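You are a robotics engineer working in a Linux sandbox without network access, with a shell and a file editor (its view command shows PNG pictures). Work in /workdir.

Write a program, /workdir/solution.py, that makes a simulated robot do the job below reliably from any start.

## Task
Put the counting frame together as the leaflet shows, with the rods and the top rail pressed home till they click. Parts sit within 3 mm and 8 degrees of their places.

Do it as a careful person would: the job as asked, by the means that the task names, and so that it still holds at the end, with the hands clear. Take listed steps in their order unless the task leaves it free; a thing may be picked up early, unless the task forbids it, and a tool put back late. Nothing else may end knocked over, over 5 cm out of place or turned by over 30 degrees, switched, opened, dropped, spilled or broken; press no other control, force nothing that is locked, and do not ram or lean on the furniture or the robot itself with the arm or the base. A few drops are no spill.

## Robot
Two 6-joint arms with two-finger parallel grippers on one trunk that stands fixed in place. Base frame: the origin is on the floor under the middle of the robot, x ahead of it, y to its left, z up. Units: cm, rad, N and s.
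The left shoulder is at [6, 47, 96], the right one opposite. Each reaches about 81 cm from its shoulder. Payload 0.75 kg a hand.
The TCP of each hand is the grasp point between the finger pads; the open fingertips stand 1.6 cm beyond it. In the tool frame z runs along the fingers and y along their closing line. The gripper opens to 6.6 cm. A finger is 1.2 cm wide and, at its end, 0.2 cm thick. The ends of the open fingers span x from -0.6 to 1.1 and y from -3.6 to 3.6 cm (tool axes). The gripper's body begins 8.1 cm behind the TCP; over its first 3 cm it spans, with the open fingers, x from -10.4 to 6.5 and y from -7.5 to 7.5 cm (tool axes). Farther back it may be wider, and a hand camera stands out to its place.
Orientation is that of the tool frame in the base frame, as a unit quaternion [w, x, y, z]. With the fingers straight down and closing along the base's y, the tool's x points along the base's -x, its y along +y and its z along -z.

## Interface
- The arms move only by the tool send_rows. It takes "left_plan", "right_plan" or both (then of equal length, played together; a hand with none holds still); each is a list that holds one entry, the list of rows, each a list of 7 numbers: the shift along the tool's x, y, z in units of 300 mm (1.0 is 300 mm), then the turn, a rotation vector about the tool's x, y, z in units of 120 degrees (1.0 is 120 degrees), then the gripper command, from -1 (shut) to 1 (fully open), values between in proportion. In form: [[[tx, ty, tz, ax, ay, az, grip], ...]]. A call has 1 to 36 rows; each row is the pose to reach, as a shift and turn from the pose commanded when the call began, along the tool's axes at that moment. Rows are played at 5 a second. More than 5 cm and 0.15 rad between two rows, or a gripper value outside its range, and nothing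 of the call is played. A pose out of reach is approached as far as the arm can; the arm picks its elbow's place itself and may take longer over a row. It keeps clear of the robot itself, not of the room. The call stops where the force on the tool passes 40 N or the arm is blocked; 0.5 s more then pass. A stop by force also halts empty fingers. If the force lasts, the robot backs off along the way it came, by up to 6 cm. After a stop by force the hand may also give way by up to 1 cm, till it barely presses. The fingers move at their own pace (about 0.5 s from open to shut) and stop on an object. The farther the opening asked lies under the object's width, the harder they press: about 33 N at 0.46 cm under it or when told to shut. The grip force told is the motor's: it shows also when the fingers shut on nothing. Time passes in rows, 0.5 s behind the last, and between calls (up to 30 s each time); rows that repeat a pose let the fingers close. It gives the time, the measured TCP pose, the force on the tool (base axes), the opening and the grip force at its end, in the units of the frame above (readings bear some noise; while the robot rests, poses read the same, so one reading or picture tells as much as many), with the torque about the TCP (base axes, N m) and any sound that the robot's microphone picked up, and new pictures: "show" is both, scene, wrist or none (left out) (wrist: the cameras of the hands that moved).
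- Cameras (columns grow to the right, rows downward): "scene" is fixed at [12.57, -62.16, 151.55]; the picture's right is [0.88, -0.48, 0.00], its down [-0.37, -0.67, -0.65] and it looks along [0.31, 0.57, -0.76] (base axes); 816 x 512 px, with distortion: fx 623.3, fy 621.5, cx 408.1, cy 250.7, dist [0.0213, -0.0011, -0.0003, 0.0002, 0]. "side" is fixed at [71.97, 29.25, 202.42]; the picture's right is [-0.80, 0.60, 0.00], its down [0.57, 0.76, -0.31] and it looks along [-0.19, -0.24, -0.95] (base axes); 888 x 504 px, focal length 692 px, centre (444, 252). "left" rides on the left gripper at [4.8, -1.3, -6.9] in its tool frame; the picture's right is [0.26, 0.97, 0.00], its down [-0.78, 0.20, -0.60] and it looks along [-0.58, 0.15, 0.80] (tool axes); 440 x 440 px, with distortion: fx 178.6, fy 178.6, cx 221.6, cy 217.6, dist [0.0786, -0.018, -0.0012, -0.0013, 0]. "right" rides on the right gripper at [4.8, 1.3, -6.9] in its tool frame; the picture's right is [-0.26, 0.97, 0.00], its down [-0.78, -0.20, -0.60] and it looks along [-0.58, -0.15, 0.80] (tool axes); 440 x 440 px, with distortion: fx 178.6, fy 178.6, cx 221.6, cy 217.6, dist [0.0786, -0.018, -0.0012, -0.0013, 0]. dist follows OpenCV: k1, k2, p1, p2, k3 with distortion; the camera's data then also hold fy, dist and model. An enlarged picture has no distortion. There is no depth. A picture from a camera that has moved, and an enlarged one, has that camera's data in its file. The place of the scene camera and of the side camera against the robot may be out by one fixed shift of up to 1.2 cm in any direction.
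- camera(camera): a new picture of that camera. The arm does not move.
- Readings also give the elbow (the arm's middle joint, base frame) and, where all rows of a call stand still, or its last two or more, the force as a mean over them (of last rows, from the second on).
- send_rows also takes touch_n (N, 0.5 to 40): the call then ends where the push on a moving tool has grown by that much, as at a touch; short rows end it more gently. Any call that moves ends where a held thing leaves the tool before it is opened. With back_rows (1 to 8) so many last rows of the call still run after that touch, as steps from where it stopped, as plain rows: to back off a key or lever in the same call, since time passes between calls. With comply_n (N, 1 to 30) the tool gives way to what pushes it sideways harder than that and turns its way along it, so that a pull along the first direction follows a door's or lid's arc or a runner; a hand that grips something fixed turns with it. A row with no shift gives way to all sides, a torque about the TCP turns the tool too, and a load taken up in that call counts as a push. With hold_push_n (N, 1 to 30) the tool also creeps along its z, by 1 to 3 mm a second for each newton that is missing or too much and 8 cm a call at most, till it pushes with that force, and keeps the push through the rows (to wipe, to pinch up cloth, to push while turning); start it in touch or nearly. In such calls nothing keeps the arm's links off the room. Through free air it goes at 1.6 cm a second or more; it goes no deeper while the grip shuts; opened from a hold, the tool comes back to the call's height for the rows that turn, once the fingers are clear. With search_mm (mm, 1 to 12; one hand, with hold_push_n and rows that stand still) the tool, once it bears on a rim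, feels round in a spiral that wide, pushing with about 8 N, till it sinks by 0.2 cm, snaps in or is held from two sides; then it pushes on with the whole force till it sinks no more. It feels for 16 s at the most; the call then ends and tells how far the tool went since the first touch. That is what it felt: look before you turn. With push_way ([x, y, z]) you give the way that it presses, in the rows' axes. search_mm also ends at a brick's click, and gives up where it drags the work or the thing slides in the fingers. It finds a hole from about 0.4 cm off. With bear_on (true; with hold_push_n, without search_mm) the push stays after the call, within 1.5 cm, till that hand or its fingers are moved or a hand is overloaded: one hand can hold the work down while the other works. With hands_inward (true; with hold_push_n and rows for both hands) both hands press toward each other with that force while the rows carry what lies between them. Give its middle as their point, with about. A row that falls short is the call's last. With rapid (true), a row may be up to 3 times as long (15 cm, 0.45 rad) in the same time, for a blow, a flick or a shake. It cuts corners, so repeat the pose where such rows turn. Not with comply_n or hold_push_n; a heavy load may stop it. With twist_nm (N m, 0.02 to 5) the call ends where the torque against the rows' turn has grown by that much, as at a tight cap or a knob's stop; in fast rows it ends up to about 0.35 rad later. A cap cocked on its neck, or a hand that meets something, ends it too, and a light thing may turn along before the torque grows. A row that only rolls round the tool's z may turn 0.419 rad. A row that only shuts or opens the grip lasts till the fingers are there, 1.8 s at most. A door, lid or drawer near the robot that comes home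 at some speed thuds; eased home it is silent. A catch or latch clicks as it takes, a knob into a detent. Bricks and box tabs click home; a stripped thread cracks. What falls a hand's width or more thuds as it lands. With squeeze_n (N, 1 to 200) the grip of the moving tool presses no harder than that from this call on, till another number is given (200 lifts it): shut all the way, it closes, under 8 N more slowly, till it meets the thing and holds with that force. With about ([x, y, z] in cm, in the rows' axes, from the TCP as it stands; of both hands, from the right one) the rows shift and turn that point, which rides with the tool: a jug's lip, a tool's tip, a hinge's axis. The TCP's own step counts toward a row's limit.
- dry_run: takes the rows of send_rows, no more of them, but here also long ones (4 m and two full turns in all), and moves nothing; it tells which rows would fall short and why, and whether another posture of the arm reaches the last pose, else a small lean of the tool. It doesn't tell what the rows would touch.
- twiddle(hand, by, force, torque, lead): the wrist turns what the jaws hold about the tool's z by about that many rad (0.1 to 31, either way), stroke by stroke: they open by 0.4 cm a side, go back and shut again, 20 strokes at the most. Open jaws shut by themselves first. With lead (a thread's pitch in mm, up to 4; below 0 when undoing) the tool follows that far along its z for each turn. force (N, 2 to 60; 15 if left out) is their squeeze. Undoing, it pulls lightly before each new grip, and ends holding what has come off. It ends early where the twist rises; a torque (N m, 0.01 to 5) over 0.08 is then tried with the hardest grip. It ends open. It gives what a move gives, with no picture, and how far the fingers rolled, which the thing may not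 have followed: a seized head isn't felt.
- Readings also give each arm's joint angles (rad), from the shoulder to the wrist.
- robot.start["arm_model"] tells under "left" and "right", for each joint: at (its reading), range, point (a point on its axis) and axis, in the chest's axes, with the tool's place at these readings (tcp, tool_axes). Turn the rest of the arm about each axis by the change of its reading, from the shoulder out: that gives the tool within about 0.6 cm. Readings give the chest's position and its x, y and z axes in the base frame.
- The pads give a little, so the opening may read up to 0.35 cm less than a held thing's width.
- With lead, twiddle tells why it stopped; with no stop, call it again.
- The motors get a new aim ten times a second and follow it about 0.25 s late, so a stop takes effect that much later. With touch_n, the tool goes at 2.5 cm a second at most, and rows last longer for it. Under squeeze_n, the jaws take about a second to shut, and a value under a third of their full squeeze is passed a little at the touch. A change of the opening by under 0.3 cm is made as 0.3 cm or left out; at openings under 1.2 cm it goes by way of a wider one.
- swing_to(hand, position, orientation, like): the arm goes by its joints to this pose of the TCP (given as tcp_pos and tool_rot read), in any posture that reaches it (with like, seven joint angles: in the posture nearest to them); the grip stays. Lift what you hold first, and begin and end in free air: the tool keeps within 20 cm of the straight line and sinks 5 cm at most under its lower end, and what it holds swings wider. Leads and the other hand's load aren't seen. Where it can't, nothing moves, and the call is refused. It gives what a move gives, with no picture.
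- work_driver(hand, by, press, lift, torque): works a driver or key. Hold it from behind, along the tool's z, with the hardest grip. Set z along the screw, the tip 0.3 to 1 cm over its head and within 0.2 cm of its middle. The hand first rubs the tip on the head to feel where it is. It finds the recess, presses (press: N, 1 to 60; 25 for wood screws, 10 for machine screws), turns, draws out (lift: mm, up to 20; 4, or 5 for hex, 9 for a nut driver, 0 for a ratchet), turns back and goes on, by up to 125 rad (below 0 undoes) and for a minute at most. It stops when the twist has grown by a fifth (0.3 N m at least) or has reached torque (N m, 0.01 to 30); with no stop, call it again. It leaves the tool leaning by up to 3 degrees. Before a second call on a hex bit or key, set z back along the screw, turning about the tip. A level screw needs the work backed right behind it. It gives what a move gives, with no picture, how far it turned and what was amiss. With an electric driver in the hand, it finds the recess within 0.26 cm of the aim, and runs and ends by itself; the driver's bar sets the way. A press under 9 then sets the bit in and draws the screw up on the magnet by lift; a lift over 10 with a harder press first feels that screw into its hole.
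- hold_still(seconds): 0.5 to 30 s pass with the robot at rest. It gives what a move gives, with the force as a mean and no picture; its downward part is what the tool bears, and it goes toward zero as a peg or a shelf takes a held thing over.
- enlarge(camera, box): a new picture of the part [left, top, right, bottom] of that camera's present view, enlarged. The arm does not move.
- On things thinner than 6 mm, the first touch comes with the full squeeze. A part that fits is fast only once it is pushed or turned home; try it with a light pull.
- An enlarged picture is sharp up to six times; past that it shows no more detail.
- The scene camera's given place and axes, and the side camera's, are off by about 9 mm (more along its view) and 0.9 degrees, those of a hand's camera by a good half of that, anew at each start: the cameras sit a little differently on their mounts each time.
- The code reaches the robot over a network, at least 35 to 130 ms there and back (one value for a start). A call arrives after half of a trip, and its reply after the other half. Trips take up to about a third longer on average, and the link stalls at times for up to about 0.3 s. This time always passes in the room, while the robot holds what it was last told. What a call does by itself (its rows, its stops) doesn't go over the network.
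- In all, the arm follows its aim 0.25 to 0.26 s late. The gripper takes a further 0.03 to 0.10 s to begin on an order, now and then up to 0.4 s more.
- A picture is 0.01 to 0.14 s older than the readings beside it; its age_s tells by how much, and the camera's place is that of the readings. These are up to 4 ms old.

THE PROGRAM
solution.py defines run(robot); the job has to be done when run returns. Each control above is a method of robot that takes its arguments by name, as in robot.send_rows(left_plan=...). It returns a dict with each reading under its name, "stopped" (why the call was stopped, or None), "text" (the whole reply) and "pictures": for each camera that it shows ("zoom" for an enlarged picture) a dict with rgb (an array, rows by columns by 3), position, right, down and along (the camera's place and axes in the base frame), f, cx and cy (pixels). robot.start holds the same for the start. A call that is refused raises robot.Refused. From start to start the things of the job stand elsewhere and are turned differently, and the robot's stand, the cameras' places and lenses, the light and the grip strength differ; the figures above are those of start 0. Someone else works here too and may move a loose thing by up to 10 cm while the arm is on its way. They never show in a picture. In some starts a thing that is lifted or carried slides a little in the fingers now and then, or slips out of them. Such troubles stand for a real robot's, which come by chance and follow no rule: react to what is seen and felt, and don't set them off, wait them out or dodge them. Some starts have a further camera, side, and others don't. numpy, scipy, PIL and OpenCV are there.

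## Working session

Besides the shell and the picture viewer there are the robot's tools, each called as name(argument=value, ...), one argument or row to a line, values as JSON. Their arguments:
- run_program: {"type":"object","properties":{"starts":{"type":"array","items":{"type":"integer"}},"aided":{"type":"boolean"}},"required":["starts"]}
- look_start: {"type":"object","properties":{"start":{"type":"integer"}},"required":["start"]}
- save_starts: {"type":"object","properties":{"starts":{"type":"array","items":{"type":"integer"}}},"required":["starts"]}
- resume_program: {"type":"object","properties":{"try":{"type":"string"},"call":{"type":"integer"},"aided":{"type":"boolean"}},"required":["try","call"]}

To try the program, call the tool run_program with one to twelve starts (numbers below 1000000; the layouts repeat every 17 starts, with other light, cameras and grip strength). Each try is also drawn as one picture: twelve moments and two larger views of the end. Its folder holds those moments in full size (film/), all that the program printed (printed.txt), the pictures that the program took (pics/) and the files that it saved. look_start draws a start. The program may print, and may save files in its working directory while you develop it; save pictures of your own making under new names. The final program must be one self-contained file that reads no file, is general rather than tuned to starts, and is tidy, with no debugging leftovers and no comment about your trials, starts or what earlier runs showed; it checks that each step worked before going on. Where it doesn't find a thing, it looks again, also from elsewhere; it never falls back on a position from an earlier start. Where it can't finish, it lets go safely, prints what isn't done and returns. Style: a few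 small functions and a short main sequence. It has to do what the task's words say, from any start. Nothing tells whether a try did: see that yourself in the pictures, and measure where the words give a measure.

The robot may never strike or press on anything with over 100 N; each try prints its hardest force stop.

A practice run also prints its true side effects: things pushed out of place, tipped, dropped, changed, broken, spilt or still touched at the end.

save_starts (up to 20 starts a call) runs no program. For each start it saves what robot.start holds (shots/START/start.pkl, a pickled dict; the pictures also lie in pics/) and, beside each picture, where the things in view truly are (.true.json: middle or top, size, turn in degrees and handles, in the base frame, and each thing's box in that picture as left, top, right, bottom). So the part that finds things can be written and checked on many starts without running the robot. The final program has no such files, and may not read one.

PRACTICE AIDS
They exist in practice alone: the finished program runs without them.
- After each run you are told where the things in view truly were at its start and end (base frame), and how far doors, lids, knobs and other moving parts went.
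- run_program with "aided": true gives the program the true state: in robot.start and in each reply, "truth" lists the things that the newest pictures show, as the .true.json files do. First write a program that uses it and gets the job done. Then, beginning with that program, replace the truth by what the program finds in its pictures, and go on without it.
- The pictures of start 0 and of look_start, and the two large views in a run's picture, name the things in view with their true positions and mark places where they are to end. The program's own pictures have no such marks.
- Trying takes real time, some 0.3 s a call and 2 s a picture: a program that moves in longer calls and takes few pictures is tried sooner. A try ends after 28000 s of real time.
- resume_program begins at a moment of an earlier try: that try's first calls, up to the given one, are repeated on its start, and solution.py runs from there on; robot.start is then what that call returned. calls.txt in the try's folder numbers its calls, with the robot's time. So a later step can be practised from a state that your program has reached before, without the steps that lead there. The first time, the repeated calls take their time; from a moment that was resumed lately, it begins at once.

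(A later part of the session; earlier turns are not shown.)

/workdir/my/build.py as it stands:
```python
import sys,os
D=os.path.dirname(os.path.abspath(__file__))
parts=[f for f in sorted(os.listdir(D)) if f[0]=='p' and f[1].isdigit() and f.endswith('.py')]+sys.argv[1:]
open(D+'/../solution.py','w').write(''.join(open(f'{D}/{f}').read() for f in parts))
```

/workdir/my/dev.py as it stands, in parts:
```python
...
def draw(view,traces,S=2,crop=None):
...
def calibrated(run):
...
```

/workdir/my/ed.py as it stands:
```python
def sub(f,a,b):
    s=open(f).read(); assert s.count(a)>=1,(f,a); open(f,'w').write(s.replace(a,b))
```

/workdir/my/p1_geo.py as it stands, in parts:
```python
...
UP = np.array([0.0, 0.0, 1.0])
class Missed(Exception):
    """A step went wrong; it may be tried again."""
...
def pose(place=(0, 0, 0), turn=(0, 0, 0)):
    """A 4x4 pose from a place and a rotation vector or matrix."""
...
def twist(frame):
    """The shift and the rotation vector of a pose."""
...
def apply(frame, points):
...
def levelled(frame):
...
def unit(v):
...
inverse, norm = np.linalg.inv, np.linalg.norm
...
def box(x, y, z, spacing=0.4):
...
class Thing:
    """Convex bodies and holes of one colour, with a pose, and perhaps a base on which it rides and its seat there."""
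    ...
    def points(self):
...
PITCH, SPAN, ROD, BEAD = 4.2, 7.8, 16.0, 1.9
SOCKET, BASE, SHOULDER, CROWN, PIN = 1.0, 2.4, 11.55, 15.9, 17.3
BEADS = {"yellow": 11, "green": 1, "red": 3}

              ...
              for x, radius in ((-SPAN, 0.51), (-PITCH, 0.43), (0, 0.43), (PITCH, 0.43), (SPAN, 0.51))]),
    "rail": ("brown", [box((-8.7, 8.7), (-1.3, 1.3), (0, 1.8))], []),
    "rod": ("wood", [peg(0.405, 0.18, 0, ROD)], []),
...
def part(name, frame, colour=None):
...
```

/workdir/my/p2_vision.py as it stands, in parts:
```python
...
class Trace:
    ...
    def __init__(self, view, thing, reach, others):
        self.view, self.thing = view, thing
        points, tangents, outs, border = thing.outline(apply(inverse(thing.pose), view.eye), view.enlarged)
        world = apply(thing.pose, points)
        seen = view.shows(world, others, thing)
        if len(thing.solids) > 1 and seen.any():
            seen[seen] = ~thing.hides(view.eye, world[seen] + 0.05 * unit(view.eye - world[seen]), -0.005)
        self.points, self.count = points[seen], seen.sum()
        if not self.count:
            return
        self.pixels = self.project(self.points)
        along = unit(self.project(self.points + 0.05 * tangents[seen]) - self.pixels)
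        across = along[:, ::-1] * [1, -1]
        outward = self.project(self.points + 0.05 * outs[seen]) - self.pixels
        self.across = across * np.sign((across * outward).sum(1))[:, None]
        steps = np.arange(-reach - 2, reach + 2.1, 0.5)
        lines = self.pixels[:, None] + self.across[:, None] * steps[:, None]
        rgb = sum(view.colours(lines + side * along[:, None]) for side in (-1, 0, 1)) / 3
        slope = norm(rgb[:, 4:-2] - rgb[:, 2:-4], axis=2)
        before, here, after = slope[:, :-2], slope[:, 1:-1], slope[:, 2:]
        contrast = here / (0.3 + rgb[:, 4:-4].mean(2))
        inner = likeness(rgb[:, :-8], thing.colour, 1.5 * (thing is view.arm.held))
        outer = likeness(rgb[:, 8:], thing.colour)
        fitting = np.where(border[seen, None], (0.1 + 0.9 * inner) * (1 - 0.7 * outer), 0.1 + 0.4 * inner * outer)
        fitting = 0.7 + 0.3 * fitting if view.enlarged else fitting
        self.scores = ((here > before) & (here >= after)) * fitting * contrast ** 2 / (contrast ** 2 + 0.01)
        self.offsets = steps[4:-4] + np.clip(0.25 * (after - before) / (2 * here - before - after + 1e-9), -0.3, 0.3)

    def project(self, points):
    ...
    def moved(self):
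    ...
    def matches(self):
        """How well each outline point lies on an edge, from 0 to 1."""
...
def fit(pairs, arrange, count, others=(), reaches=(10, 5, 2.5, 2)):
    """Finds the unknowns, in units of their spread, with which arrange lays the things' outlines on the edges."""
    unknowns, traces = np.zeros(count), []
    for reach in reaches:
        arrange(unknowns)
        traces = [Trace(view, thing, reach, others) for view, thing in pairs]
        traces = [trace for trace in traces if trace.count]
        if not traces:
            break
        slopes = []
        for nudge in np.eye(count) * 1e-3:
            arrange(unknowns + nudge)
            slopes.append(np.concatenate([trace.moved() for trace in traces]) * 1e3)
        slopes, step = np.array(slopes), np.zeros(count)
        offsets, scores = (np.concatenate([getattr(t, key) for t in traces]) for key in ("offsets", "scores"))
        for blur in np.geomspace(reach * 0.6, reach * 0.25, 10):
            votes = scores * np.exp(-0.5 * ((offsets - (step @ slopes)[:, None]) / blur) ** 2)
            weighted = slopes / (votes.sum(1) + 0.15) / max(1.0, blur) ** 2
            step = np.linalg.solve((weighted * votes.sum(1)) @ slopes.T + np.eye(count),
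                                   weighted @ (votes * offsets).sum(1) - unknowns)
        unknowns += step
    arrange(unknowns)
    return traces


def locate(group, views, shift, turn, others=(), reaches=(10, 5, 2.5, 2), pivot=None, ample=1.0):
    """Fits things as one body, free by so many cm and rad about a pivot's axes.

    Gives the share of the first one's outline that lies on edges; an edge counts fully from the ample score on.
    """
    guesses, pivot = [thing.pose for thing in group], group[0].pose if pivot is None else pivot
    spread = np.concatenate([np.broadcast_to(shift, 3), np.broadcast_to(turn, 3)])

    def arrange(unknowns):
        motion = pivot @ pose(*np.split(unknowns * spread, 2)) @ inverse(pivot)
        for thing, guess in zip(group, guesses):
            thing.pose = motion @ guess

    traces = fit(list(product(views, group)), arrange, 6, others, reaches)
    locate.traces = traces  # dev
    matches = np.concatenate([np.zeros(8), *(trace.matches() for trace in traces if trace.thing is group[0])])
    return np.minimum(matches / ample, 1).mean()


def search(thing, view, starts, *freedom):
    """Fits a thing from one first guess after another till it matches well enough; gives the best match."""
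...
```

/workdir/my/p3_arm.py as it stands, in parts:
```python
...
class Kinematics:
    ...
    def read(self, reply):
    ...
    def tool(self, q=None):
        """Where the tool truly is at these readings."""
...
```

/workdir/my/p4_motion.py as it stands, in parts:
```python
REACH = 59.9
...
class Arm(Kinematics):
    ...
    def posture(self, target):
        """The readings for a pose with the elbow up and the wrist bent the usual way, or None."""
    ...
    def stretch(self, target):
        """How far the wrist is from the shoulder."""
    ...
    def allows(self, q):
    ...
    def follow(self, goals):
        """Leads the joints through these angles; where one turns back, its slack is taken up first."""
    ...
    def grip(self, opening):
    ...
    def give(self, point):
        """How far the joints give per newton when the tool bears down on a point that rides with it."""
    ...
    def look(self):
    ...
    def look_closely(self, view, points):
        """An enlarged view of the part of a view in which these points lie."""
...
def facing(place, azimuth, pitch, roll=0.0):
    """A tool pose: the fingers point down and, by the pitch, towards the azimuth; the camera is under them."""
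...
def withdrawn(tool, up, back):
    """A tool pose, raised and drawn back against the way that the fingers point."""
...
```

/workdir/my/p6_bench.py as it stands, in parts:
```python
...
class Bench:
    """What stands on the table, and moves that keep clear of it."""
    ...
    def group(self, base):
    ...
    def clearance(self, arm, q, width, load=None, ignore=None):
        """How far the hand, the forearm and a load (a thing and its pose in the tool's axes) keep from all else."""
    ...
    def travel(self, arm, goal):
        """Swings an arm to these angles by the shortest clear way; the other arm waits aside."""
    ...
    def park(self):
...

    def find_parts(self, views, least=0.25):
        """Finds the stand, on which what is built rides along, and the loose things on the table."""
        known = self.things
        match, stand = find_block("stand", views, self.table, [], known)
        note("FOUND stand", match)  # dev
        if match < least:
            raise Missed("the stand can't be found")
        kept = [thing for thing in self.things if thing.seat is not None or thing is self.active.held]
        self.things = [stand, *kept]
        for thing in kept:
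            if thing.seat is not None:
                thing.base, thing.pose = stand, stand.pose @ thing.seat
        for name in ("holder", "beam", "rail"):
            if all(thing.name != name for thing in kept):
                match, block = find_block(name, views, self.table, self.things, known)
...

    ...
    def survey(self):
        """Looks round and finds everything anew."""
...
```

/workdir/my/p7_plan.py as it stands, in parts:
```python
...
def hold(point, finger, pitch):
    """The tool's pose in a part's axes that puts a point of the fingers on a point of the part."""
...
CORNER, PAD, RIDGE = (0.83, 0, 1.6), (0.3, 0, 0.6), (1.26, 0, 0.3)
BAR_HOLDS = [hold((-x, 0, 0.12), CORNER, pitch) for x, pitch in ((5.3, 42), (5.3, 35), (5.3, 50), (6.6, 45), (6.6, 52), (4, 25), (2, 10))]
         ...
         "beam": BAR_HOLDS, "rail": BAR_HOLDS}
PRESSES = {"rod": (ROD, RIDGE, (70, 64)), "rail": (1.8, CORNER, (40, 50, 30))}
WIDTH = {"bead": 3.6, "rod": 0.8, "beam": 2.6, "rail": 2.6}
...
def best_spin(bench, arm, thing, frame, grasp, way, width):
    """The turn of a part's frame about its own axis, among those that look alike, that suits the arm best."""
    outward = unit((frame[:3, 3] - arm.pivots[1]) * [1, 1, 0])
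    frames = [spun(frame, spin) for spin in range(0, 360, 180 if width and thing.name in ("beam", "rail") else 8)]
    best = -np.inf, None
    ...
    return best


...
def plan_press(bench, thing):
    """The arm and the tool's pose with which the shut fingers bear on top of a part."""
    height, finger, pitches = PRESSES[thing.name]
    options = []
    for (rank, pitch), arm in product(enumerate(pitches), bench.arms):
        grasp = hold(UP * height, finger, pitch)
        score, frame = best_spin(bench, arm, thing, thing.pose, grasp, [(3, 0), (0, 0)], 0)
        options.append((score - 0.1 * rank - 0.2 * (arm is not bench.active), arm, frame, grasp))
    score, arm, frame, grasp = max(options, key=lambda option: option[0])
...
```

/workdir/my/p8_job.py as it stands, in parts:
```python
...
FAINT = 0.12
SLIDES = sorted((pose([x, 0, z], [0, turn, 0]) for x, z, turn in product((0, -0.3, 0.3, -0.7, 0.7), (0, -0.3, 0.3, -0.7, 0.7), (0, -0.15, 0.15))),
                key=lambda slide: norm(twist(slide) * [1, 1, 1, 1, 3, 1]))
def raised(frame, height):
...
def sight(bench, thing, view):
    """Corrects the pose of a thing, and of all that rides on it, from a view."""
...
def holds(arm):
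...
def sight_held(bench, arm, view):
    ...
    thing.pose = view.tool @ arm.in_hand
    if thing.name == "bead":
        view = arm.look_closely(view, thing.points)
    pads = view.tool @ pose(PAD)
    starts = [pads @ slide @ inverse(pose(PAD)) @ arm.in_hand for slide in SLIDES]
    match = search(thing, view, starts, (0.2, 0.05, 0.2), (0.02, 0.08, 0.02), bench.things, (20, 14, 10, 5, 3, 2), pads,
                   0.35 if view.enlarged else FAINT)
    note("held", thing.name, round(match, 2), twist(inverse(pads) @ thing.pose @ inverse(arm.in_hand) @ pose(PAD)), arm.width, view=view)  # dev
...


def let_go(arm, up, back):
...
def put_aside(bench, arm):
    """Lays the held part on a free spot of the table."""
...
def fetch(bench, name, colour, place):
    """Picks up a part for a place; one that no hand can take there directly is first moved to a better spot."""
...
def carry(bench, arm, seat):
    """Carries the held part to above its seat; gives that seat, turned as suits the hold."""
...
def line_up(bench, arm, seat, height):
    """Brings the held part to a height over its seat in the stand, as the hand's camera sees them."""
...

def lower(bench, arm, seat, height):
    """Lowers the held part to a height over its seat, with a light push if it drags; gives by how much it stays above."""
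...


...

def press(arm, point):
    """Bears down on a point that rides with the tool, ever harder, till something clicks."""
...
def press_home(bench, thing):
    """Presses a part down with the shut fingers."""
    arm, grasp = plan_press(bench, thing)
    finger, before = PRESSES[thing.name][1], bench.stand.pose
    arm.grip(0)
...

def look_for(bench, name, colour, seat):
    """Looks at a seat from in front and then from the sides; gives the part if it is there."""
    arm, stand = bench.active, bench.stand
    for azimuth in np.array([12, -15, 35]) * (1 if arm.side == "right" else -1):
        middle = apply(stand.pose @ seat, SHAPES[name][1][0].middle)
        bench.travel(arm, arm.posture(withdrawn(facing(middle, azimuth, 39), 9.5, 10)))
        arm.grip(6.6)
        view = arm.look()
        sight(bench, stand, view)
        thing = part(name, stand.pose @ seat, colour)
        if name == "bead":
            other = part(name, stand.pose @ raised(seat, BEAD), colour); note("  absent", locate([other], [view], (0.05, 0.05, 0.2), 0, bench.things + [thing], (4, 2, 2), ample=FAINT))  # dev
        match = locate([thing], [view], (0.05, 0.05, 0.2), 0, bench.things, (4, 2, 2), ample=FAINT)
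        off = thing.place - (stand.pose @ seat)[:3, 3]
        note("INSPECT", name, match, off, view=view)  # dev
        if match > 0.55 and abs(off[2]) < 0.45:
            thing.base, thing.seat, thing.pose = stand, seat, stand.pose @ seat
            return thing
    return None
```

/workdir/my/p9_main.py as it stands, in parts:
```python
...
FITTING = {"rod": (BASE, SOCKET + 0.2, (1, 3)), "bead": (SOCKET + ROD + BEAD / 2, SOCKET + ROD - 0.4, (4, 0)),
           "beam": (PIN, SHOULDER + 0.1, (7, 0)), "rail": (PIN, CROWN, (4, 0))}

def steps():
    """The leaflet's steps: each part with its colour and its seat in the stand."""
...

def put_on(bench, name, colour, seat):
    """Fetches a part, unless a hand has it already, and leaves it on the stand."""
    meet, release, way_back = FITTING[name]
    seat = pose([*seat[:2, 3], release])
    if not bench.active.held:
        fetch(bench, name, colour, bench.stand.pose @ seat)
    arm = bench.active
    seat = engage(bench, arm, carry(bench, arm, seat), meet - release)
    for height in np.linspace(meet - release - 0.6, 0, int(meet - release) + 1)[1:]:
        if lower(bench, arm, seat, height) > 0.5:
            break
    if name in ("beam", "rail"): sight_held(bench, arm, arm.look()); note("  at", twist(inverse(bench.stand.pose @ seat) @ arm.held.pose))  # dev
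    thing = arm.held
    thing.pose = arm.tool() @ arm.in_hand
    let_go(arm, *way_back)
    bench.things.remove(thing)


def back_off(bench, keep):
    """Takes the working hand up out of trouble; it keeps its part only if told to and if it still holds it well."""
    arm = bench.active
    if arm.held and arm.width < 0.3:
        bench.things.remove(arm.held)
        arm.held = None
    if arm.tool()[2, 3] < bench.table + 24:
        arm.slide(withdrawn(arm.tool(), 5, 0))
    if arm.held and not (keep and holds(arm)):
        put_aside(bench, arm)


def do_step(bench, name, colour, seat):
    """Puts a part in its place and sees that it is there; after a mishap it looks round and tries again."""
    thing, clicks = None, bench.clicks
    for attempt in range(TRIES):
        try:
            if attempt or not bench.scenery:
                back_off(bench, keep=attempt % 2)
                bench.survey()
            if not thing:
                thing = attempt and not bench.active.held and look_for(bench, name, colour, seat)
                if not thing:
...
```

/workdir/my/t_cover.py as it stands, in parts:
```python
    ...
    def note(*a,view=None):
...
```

```bash
cd /workdir/my
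python - <<'E'
from ed import sub
sub('p2_vision.py','''        along = unit(self.project(self.points + 0.05 * tangents[seen]) - self.pixels)
''','''        along = self.project(self.points + 0.05 * tangents[seen]) - self.pixels
        self.lengths, along = norm(along, axis=1), unit(along)
''')
sub('p2_vision.py','''    matches = np.concatenate([np.zeros(8), *(trace.matches() for trace in traces if trace.thing is group[0])])
    return np.minimum(matches / ample, 1).mean()
''','''    own = [trace for trace in traces if trace.thing is group[0]]
    matched = sum(t.count * np.average(np.minimum(t.matches() / ample, 1), weights=t.lengths) for t in own)
    return matched / (8 + sum(trace.count for trace in own))
''')
E
cat > t_rail.py <<'E'
from dev import *
R,arms,V,tz,T=calibrated('018_start3')
arm=arms['right'];ims=[]
for i in (733,736,740,746):
    v=V[i];th=part('rail',np.eye(4));arm.held=th;ih=inverse(BAR_HOLDS[0]);pads=v.tool@pose(PAD)
    res=[]
    for slide in SLIDES:
        th.pose=pads@slide@inverse(pose(PAD))@ih
        m=locate([th],[v],(0.2,0.05,0.2),(0.02,0.08,0.02),[],(20,14,10,5,3,2),pads,FAINT)
        res.append((m,twist(inverse(pads)@th.pose@inverse(ih)@pose(PAD)),draw(v,locate.traces)[::-1,::-1][250:700,200:650]))
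    print(i,'first',res[0][:2]);b=max(res,key=lambda r:r[0]);print('  best',b[:2]);ims+=[res[0][2],b[2]]
cv2.imwrite('m.png',np.vstack([np.hstack(ims[0::2]),np.hstack(ims[1::2])]))
for run,ii,p in (('018_start2',(669,671),[32.8,2.98]),('018_start4',(630,633),[30.61,-13.08]),('018_start3',(727,729),[38.86,-7.91])):
    R,arms,V,tz,T=calibrated(run);th=[t for t in T if t.name=='rail'][0]
    for i in ii:
        print(run,i,locate([th],[V[i]],(.3,.3,.1),(0,0,.02),[],(16,8,4,2,2),ample=FAINT),th.place)
    o=part('rail',th.pose@pose([0,5,0]));print('  absent',locate([o],[V[i]],(.3,.3,.1),(0,0,.02),[],(16,8,4,2,2),ample=FAINT))
    o=part('rail',th.pose@pose([3,0,0]));print('  slid',locate([o],[V[i]],(.3,.3,.1),(0,0,.02),[],(16,8,4,2,2),ample=FAINT),twist(inverse(th.pose)@o.pose))
    o=part('rail',th.pose@pose([-3,0,0]));print('  slid',locate([o],[V[i]],(.3,.3,.1),(0,0,.02),[],(16,8,4,2,2),ample=FAINT),twist(inverse(th.pose)@o.pose))
E
time python t_rail.py
```

```text
733 first (np.float64(0.4556036990665445), array([-0.318, -0.059, -0.316,  0.019, -0.171,  0.007]))
  best (np.float64(0.6779451737218576), array([ 0.084,  0.005,  0.253, -0.002,  0.114, -0.004]))
736 first (np.float64(0.4714346867528063), array([-0.126,  0.003, -0.034,  0.   , -0.011, -0.001]))
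  best (np.float64(0.6561486162838446), array([-0.102,  0.01 , -0.103,  0.   , -0.002,  0.002]))
740 first (np.float64(0.6205750084759707), array([-0.096,  0.01 , -0.097,  0.005, -0.002, -0.006]))
  best (np.float64(0.6521951352849669), array([ 0.261,  0.01 ,  0.689, -0.005,  0.228, -0.003]))
746 first (np.float64(0.3722431508859567), array([-0.376,  0.059, -0.223,  0.017, -0.113, -0.002]))
  best (np.float64(0.7054512571487781), array([-0.135,  0.04 , -0.249,  0.014,  0.211,  0.009]))
018_start2 669 0.640719606562735 [32.797  2.982 73.31 ]
018_start2 671 0.5859493644815023 [32.785  2.974 73.262]
  absent 0.2022109526229704
  slid 0.2332090939416264 [ 2.996 -0.002  0.002  0.     0.    -0.001]
  slid 0.27015813713082426 [-2.986 -0.004 -0.009  0.     0.     0.002]
018_start4 630 0.6477819245000741 [ 30.439 -13.443  72.906]
018_start4 633 0.5729945623785331 [ 30.466 -13.413  72.982]
  absent 0.04260929508167241
  slid 0.23725565081700126 [ 2.499  0.005 -0.008  0.     0.     0.   ]
  slid 0.20756334618722974 [-3.015  0.001  0.017  0.     0.     0.001]
018_start3 727 0.7570362855992988 [38.838 -8.035 73.081]
018_start3 729 0.6875292123701123 [38.838 -8.044 73.076]
  absent 0.07649510669906048
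  slid 0.33646370902826667 [ 2.627 -0.004  0.003  0.     0.    -0.002]
  slid 0.17440149715758843 [-3.027 -0.002  0.007  0.     0.     0.002]
real	0m16.372s
user	0m14.890s
sys	0m1.820s
```

View /workdir/my/m.png

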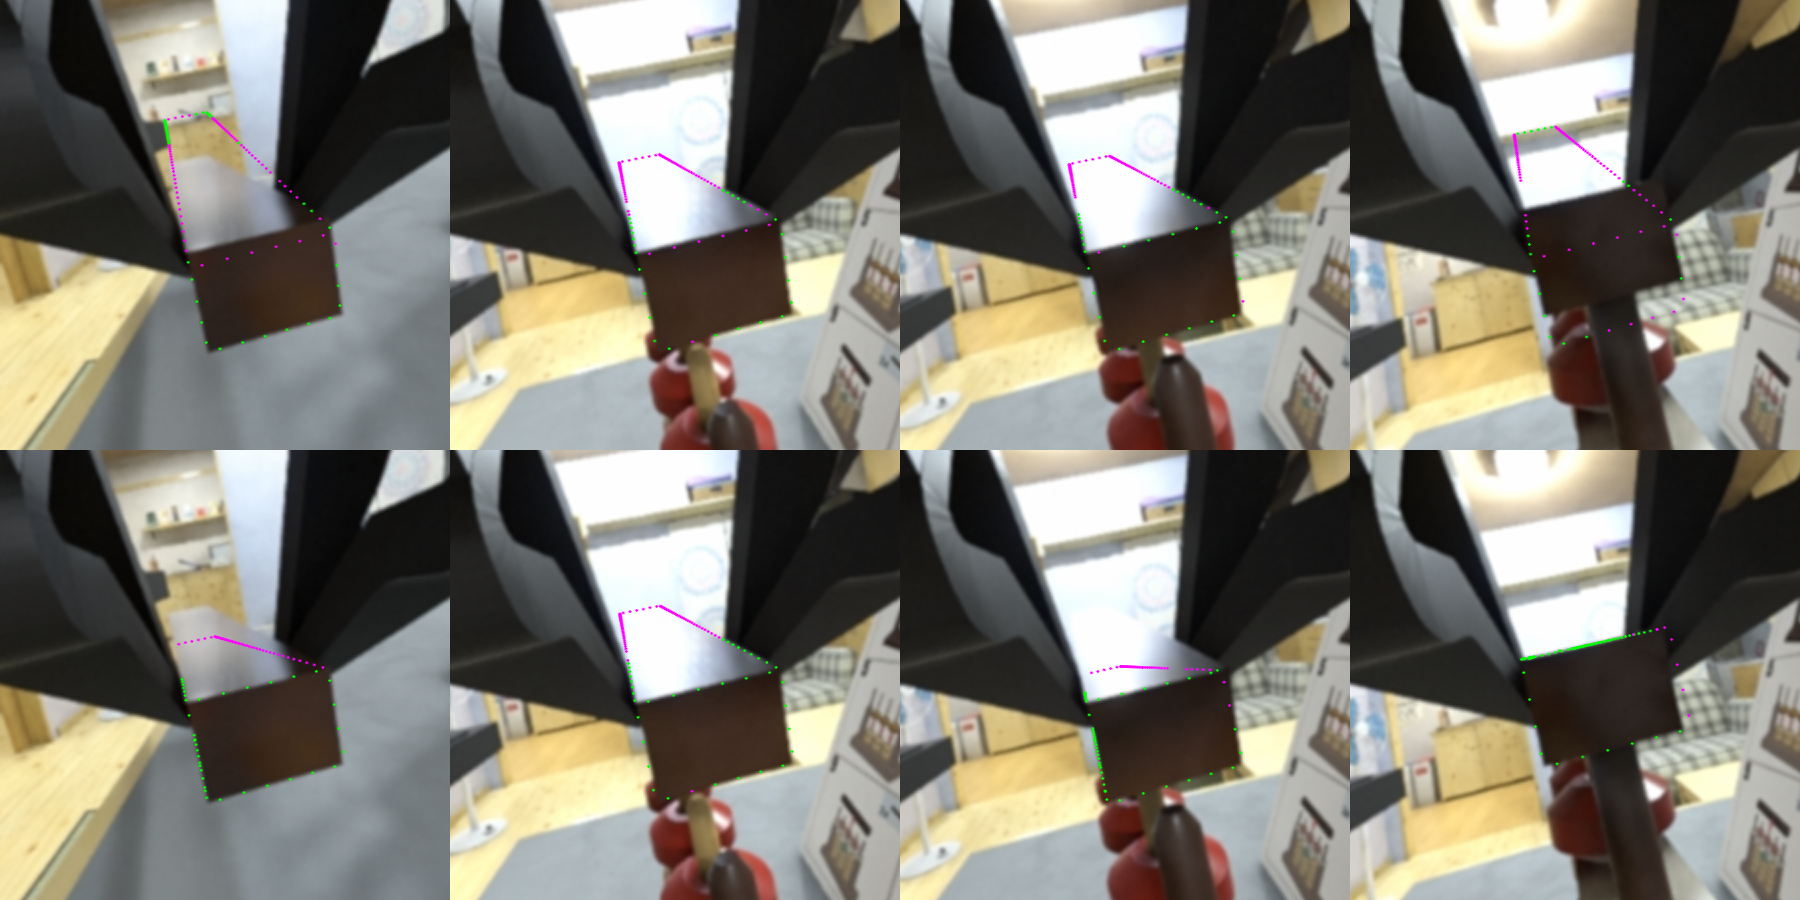

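```bash
cd /workdir/my; python - <<'E'
from ed import sub
sub('p2_vision.py','''        self.lengths, along = norm(along, axis=1), unit(along)
''','''        self.weights, along = norm(along, axis=1) / norm(along, axis=1).mean(), unit(along)
''')
sub('p2_vision.py','''    matched = sum(t.count * np.average(np.minimum(t.matches() / ample, 1), weights=t.lengths) for t in own)
    return matched / (8 + sum(trace.count for trace in own))
''','''    return sum(np.minimum(trace.matches() / ample, 1) @ trace.weights for trace in own) / (8 + sum(trace.count for trace in own))
''')
sub('p2_vision.py','''        offsets, scores = (np.concatenate([getattr(t, key) for t in traces]) for key in ("offsets", "scores"))
''','''        offsets, scores, weights = (np.concatenate([getattr(t, key) for t in traces]) for key in ("offsets", "scores", "weights"))
''')
sub('p2_vision.py','weighted = slopes / (votes.sum(1) + 0.15)','weighted = slopes * weights / (votes.sum(1) + 0.15)')
E
python t_rail.py; cat t_surv.py
```

```text
733 first (np.float64(0.5207109643877879), array([-0.132,  0.001,  0.025, -0.003, -0.012, -0.004]))
  best (np.float64(0.681038618606106), array([ 0.069,  0.003,  0.287, -0.005,  0.114, -0.003]))
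736 first (np.float64(0.6244927438775293), array([-0.013, -0.002,  0.159, -0.006,  0.067,  0.003]))
  best (np.float64(0.6673664812549601), array([ 0.059, -0.003,  0.297, -0.007,  0.111,  0.002]))
740 first (np.float64(0.6402370987129075), array([ 0.011,  0.006,  0.172, -0.006,  0.076, -0.001]))
  best (np.float64(0.6625463716926465), array([ 0.046,  0.   ,  0.302, -0.009,  0.106,  0.002]))
746 first (np.float64(0.4060671724155446), array([-0.277,  0.056, -0.047,  0.024, -0.032, -0.006]))
  best (np.float64(0.6631650131003956), array([-0.284,  0.039,  0.075,  0.021,  0.2  ,  0.007]))
018_start2 669 0.6406124997772582 [32.793  2.985 73.306]
018_start2 671 0.5905556102034037 [32.785  2.985 73.249]
  absent 0.20896149288153598
  slid 0.32669689129853585 [ 2.343 -0.015 -0.017  0.     0.    -0.003]
  slid 0.2738768151815055 [-2.986  0.003 -0.007  0.     0.     0.004]
018_start4 630 0.6400122189231311 [ 30.447 -13.444  72.907]
018_start4 633 0.5733585623877986 [ 30.477 -13.403  72.968]
  absent 0.051476042443903115
  slid 0.23931129598317435 [ 2.483  0.011 -0.     0.     0.     0.   ]
  slid 0.1994203296438035 [-3.012  0.014 -0.099  0.     0.     0.022]
018_start3 727 0.7574825475352588 [38.834 -8.04  73.086]
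018_start3 729 0.6882872168293104 [38.828 -8.027 73.054]
  absent 0.05808538513454952
  slid 0.3633341583165276 [ 2.632 -0.024  0.001  0.     0.    -0.005]
  slid 0.19816288371348692 [-2.903  0.018 -0.052  0.     0.     0.007]
import dev
from dev import *
dev.note=lambda *a,**k:print(*[round(float(x),2) if isinstance(x,(float,np.floating)) else x for x in a if not isinstance(x,np.ndarray)],end='; ') if a[0].startswith('FOUND') else 0
for run in sys.argv[1:]:
    t0=time.time();R,arms,V=allviews(run,34);V=V[:14];B=Bench(R);B.arms=[arms['right'],arms['left']];B.active=B.arms[0];B.calibrate(V);B.find_rods(V);print('\n==',run,len(B.things),round(B.table,2),B.stand.place,round(time.time()-t0))
```

```bash
cd /workdir/my; cat > t_rail2.py <<'E'
from dev import *
R,arms,V,tz,T=calibrated('018_start3')
arm=arms['right']
for i in (733,736,740):
    v=V[i];ih=inverse(BAR_HOLDS[0]);pads=v.tool@pose(PAD);print(i)
    for w in (1.27,1.3,1.33):
      row=[]
      for h in (1.7,1.8,1.85,1.9,2.0):
        th=Thing('rail','brown',[box((-8.7,8.7),(-w,w),(0,h))]);arm.held=th
        th.pose=v.tool@ih;v.enlarged=True
        m=locate([th],[v],(0.2,0.05,0.2),(0.02,0.005,0.02),[],(10,5,3,2,1.5),pads,0.5)
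        t=locate.traces[0];off=np.array([o[np.argmax(s)] for o,s in zip(t.offsets,t.scores)])-t.moved()
        near=t.points[:,0]<-8.69
        row.append('%.2f/%.2f'%(m,np.sqrt(np.mean(np.clip(off[near],-1.5,1.5)**2))))
      print(w,row,twist(inverse(pads)@th.pose@inverse(ih)@pose(PAD)))
E
python t_rail2.py
```

```text
733
1.27 ['0.67/0.44', '0.81/0.43', '0.82/0.17', '0.81/0.42', '0.65/0.38'] [ 0.021  0.034  0.002 -0.001 -0.003 -0.007]
1.3 ['0.64/0.61', '0.71/0.74', '0.82/0.40', '0.83/0.16', '0.67/0.79'] [-0.045  0.01   0.119 -0.003 -0.004 -0.007]
1.33 ['0.59/0.51', '0.68/0.46', '0.72/0.74', '0.84/0.32', '0.84/0.48'] [-0.169 -0.025  0.294 -0.002 -0.006 -0.008]
736
1.27 ['0.65/0.71', '0.71/0.52', '0.74/0.30', '0.73/0.51', '0.64/0.59'] [ 0.016  0.018  0.01   0.005 -0.003 -0.005]
1.3 ['0.55/0.55', '0.63/0.82', '0.73/0.47', '0.75/0.33', '0.69/0.37'] [-0.048 -0.009  0.127  0.002 -0.003 -0.002]
1.33 ['0.54/0.61', '0.63/0.67', '0.63/0.83', '0.74/0.45', '0.74/0.58'] [-0.133 -0.012  0.254 -0.    -0.005 -0.012]
740
1.27 ['0.54/0.65', '0.70/0.60', '0.70/0.23', '0.70/0.36', '0.58/0.53'] [ 0.007  0.011  0.023  0.002 -0.003 -0.   ]
1.3 ['0.56/0.57', '0.61/0.79', '0.72/0.47', '0.71/0.22', '0.59/0.69'] [-0.04   0.011  0.116 -0.002 -0.003 -0.006]
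1.33 ['0.47/0.78', '0.58/0.66', '0.61/0.71', '0.72/0.37', '0.72/0.50'] [-0.159 -0.027  0.289  0.001 -0.005 -0.009]
```

```bash
cd /workdir/my; python - <<'E'
from ed import sub
sub('p1_geo.py','1.0, 2.4, 11.55, 15.9, 17.3','1.0, 2.4, 11.55, 16.2, 17.3')
sub('p1_geo.py','(-1.3, 1.3), (0, 1.8))','(-1.3, 1.3), (0, 1.9))')
sub('p1_geo.py','BEADS = {"yellow": 11, "green": 1, "red": 3}','BEADS, BARS = {"yellow": 11, "green": 1, "red": 3}, ("beam", "rail")')
sub('p7_plan.py','PRESSES = {"rod": (ROD, RIDGE, (70, 64)), "rail": (1.8, CORNER, (40, 50, 30))}',
 '''# Per part: how far from its middle and how high the shut fingers bear on it, with which point, at which pitches.
PRESSES = {"rod": (0, ROD, RIDGE, (70, 64)), "beam": (PITCH / 2, 1.2, CORNER, (45, 55, 35)), "rail": (0, 1.9, CORNER, (40, 50, 30))}''')
sub('p7_plan.py','thing.name in ("beam", "rail") else 8','thing.name in BARS else 8')
sub('p7_plan.py','''    """The arm and the tool's pose with which the shut fingers bear on top of a part."""
    height, finger, pitches = PRESSES[thing.name]
    options = []
''','''    """The arm and the tool's pose with which the shut fingers bear on top of a part; a tilted bar's high end is chosen."""
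    aside, height, finger, pitches = PRESSES[thing.name]
    tilt = (inverse(bench.stand.pose) @ thing.pose)[2, 0]
    top, options = levelled(thing.pose @ pose([np.copysign(6 if abs(tilt) > 0.03 else aside, tilt), 0, height])), []
''')
sub('p7_plan.py','''        grasp = hold(UP * height, finger, pitch)
        score, frame = best_spin(bench, arm, thing, thing.pose, grasp, [(3, 0), (0, 0)], 0)
''','''        grasp = hold((0, 0, 0), finger, pitch)
        score, frame = best_spin(bench, arm, thing, top, grasp, [(3, 0), (0, 0)], 0)
''')
sub('p8_job.py','finger, before = PRESSES[thing.name][1], bench.stand.pose','finger, before = PRESSES[thing.name][2], bench.stand.pose')
sub('p8_job.py','''    if thing.name == "bead":
        view = arm.look_closely(view, thing.points)
    pads = view.tool @ pose(PAD)
    starts = [pads @ slide @ inverse(pose(PAD)) @ arm.in_hand for slide in SLIDES]
    match = search(thing, view, starts, (0.2, 0.05, 0.2), (0.02, 0.08, 0.02), bench.things, (20, 14, 10, 5, 3, 2), pads,
''','''    if thing.name in ("bead", "rail"):
        view = arm.look_closely(view, thing.points)
    pads, glossy = view.tool @ pose(PAD), thing.name == "rail"
    starts = [pads @ slide @ inverse(pose(PAD)) @ arm.in_hand for slide in SLIDES if not (glossy and slide[0, 2])]
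    match = search(thing, view, starts, (0.2, 0.05, 0.2), (0.02, 0.01 if glossy else 0.08, 0.02), bench.things, (20, 14, 10, 5, 3, 2), pads,
''')
s=open('p8_job.py').read()
a=s.index('def lower(');b=s.index('def press(')
s=s[:a]+'''def lower(bench, arm, seat, height, push=0):
    """Lowers the held part to a height over its seat, with a push if it drags; gives by how much it stays above."""
    target, trim = bench.stand.pose @ raised(seat, height), arm.trim
    arm.slide(target @ inverse(arm.in_hand), 0.3)
    note("lowered", height, twist(inverse(target) @ arm.tool() @ arm.in_hand), arm.force)  # dev
    if push and 0.25 < (inverse(target) @ arm.tool() @ arm.in_hand)[2, 3] < 0.55:
        for arm.trim in (trim + push * arm.give(arm.in_hand[:3, 3]), trim):
            arm.follow([arm.goal] * 2)
            note("  pushed", twist(inverse(target) @ arm.tool() @ arm.in_hand), arm.force)  # dev
    return (inverse(target) @ arm.tool() @ arm.in_hand)[2, 3]


def engage(bench, arm, seat, meet):
    """Starts the held part on its pegs or in its hole, which it meets at this height over the seat; gives the aim that did."""
    for offset in ((0, 0), (-0.17, 0), (0.17, 0), (0, 0.17), (0, -0.17), (-0.3, 0)):
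        aim = seat @ pose([*offset, 0])
        line_up(bench, arm, aim, meet + 0.4)
        if lower(bench, arm, aim, meet - 0.6, {"bead": 6, "rod": 0}.get(arm.held.name, 4)) < 0.28:
            return aim
        note("BLOCKED", offset)  # dev
        arm.slide(withdrawn(arm.tool(), 2, 0))
    raise Missed("the %s doesn't go on" % arm.held.name)


'''+s[b:]
a=s.index('def look_for(')
s=s[:a]+'''def look_for(bench, name, colour, seat):
    """Looks at a seat from in front and then from the sides; gives the part if it is there, or stuck above it."""
    arm, stand, thing = bench.active, bench.stand, part(name, bench.stand.pose @ seat, colour)
    bench.things = [other for other in bench.things if other.seat is not seat] + [thing]
    thing.seat = seat
    heights, play, tilt = (np.arange(0, PIN - seat[2, 3] - 0.5, 0.8), 0.4, 0.05) if name in BARS else ([0], 0.2, 0)
    for azimuth in np.array([12, -15, 35, -40]) * (1 if arm.side == "right" else -1):
        goal = arm.posture(withdrawn(facing(apply(stand.pose @ seat, thing.solids[0].middle), azimuth, 39), 9.5, 10))
        if not arm.allows(goal) or bench.clearance(arm, goal, 6.6) < 1:
            continue
        bench.travel(arm, goal)
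        arm.grip(6.6)
        view = arm.look()
        sight(bench, stand, view)
        starts = [stand.pose @ raised(seat, height) for height in heights]
        match = search(thing, view, starts, (0.05, 0.05, play), (0, tilt, 0), bench.things, (20 * play, 4, 2, 2), None, FAINT)
        note("INSPECT", name, match, twist(inverse(stand.pose @ seat) @ thing.pose), view=view)  # dev
        if match > 0.55 and (name in BARS or norm(thing.place - starts[0][:3, 3]) < 0.45):
            thing.base, thing.pose = stand, thing.pose if name in BARS else starts[0]
            return thing
    bench.things.remove(thing)
    return None
'''
open('p8_job.py','w').write(s)
sub('p9_main.py','"rail": (PIN, CROWN, (4, 0))','"rail": (PIN, CROWN + 0.2, (4, 0))')
s=open('p9_main.py').read()
a=s.index('def put_on(')
s=s[:a]+'''def put_on(bench, name, colour, seat):
    """Fetches a part, unless a hand has it already, and leaves it on the stand."""
    meet, release, way_back = FITTING[name]
    seat = pose([*seat[:2, 3], release])
    if not bench.active.held:
        fetch(bench, name, colour, bench.stand.pose @ seat)
    arm, thing = bench.active, bench.active.held
    seat = engage(bench, arm, carry(bench, arm, seat), meet - release)
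    for height in np.linspace(meet - release - 0.6, 0, max(1, int(meet - release)) + 1)[1:]:
        if lower(bench, arm, seat, height) > 0.35:
            break
    let_go(arm, *way_back)
    bench.things.remove(thing)


def see_home(bench, name, colour, seat, clicks):
    """Sees that a part is in its place; it is pressed till it clicks or, if it has no click, till it lies on its seat."""
    for _ in range(5):
        thing = look_for(bench, name, colour, seat)
        if not thing:
            raise Missed("the %s isn't in its place" % name)
        ends = apply(inverse(bench.stand.pose @ seat) @ thing.pose, [[-SPAN, 0, 0], [SPAN, 0, 0]])
        if bench.clicks > clicks if name in ("rod", "rail") else ends[:, 2].max() < 0.28:
            return
        press_home(bench, thing)
    raise Missed("the %s doesn't go home" % name)


def back_off(bench, keep):
    """Takes the working hand up out of trouble; it keeps its part only if told to and if it still holds it well."""
    arm = bench.active
    ways = [withdrawn(arm.tool(), *way) for way in ((7, 0), (5, 1), (3, 4), (2, 8))]
    ways = [way for way in ways if arm.stretch(way) < REACH]
    if ways and arm.tool()[2, 3] < bench.table + 22:
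        arm.slide(ways[0])
    if arm.held and arm.width < 0.3:
        bench.things.remove(arm.held)
        arm.held = None
    if arm.held and not (keep and holds(arm)):
        put_aside(bench, arm)


def do_step(bench, name, colour, seat):
    """Puts a part in its place and sees that it is there; after a mishap it looks round and tries again."""
    clicks = bench.clicks
    for attempt in range(TRIES):
        try:
            if attempt or not bench.scenery:
                back_off(bench, keep=attempt % 2)
                bench.survey()
            if not attempt or bench.active.held or not look_for(bench, name, colour, seat):
                put_on(bench, name, colour, seat)
            see_home(bench, name, colour, seat, clicks)
            return True
        except (Missed, bench.active.robot.Refused) as trouble:
            print("Trying again:", trouble)
            note("MISSED", trouble)  # dev
    return False


TRIES = 4


def run(robot):
    bench, todo = Bench(robot), steps()
    todo = [s for i, s in enumerate(todo) if i in globals().get("ONLY", range(99))]  # dev
    while todo and do_step(bench, *todo[0]):
        todo.pop(0)
    if todo:
        print("Not done:", ", ".join("%s %s" % (colour, name) if colour else name for name, colour, _ in todo))
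    try:
        back_off(bench, keep=False)
        bench.park()
    except (Missed, robot.Refused) as trouble:
        print("The hand stays where it is:", trouble)
'''
open('p9_main.py','w').write(s)
sub('p6_bench.py','def find_parts(self, views, least=0.25):','def find_parts(self, views, least=0.25):')
E
python t_surv.py 018_start0 018_start2 018_start3 018_start4 017_start1 017_start5
```

```text
FOUND stand 0.47; FOUND holder 0.47; FOUND beam 0.56; FOUND rail 0.56; FOUND beads y0.41 y0.33 y0.39 g0.55 y0.31 y0.42 r0.50 r0.53 y0.43 y0.39 y0.42 y0.42 y0.47 y0.49 r0.49 y0.16; FOUND stand 0.48; FOUND holder 0.47; FOUND beam 0.56; FOUND rail 0.56; FOUND beads y0.42 y0.31 y0.38 g0.57 y0.43 r0.51 r0.55 y0.30 y0.42 y0.39 y0.41 y0.46 y0.41 y0.45 r0.53 y0.17; FOUND rod 0.49; FOUND rod 0.52; FOUND rod 0.54; 
== 018_start0 22 73.1 [56.87  -9.097 73.101] 21
FOUND stand 0.47; FOUND holder 0.43; FOUND beam 0.62; FOUND rail 0.49; FOUND beads r0.55 y0.38 y0.40 y0.39 y0.38 r0.51 r0.58 y0.34 y0.27 y0.47 y0.43 y0.48 y0.52 y0.54 g0.62 y0.14; FOUND stand 0.48; FOUND holder 0.43; FOUND beam 0.62; FOUND rail 0.5; FOUND beads r0.55 y0.40 y0.42 r0.50 y0.38 y0.38 y0.33 r0.59 y0.27 y0.47 y0.45 y0.49 y0.52 y0.54 g0.61 y0.15; FOUND rod 0.49; FOUND rod 0.57; FOUND rod 0.59; 
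== 018_start2 22 73.35 [51.772 -4.832 73.345] 21
FOUND stand 0.48; FOUND holder 0.41; FOUND beam 0.51; FOUND rail 0.59; FOUND beads r0.53 y0.45 y0.43 y0.41 r0.56 y0.49 g0.47 y0.35 y0.47 y0.49 r0.58 y0.52 y0.49 y0.48 y0.47 y0.24 y0.10; FOUND stand 0.48; FOUND holder 0.41; FOUND beam 0.51; FOUND rail 0.58; FOUND beads y0.41 y0.43 r0.54 r0.57 y0.49 g0.47 y0.34 y0.45 y0.48 y0.49 r0.59 y0.52 y0.52 y0.49 y0.46 y0.24; FOUND rod 0.57; FOUND rod 0.61; FOUND rod 0.64; 
== 018_start3 22 72.99 [57.482 -9.057 72.995] 22
FOUND stand 0.46; FOUND holder 0.41; FOUND beam 0.58; FOUND rail 0.56; FOUND beads y0.42 y0.43 y0.41 y0.45 y0.51 y0.54 r0.61 y0.54 r0.59 y0.57 y0.55 y0.53 g0.56 y0.65 r0.60 y0.13 y0.21; FOUND stand 0.47; FOUND holder 0.43; FOUND beam 0.58; FOUND rail 0.55; FOUND beads y0.42 y0.41 y0.42 y0.45 y0.51 y0.54 r0.61 y0.55 r0.59 y0.58 y0.55 y0.52 g0.55 y0.67 r0.59 y0.24; FOUND rod 0.49; FOUND rod 0.48; FOUND rod 0.55; 
== 018_start4 22 72.8 [ 48.628 -16.71   72.801] 20
FOUND stand 0.28; FOUND holder 0.26; FOUND beam 0.4; FOUND rail 0.2; FOUND beads y0.25 y0.30 r0.42 y0.35 y0.22 y0.47 y0.39 r0.42 y0.23 y0.14 y0.64 y0.64 y0.56 g0.47 y0.17 r0.69 y0.64; FOUND stand 0.48; FOUND holder 0.47; FOUND beam 0.65; FOUND rail 0.57; FOUND beads y0.40 y0.42 r0.58 y0.54 y0.36 y0.52 y0.53 r0.59 y0.52 y0.61 y0.59 g0.62 y0.68 y0.12 r0.67 y0.64; FOUND rod 0.61; FOUND rod 0.64; FOUND rod 0.63; 
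== 017_start1 22 73.13 [48.881 -6.178 73.127] 27
FOUND stand 0.5; FOUND holder 0.45; FOUND beam 0.58; FOUND rail 0.64; FOUND beads y0.44 y0.37 r0.54 y0.48 g0.61 y0.39 y0.43 y0.46 y0.45 y0.46 y0.50 y0.49 r0.63 r0.57 y0.46 y0.21 y0.10; FOUND stand 0.5; FOUND holder 0.45; FOUND beam 0.58; FOUND rail 0.64; FOUND beads y0.44 y0.37 y0.39 r0.54 y0.49 g0.61 y0.42 y0.48 y0.45 y0.47 y0.50 y0.49 r0.57 r0.64 y0.46 y0.20; FOUND rod 0.6; FOUND rod 0.61; FOUND rod 0.65; 
== 017_start5 22 72.87 [57.673 -5.467 72.867] 24
```

```bash
cd /workdir/my; python build.py rec.py; python -m pyflakes ../solution.py 2>/dev/null | head
```

```text
(no output)
```

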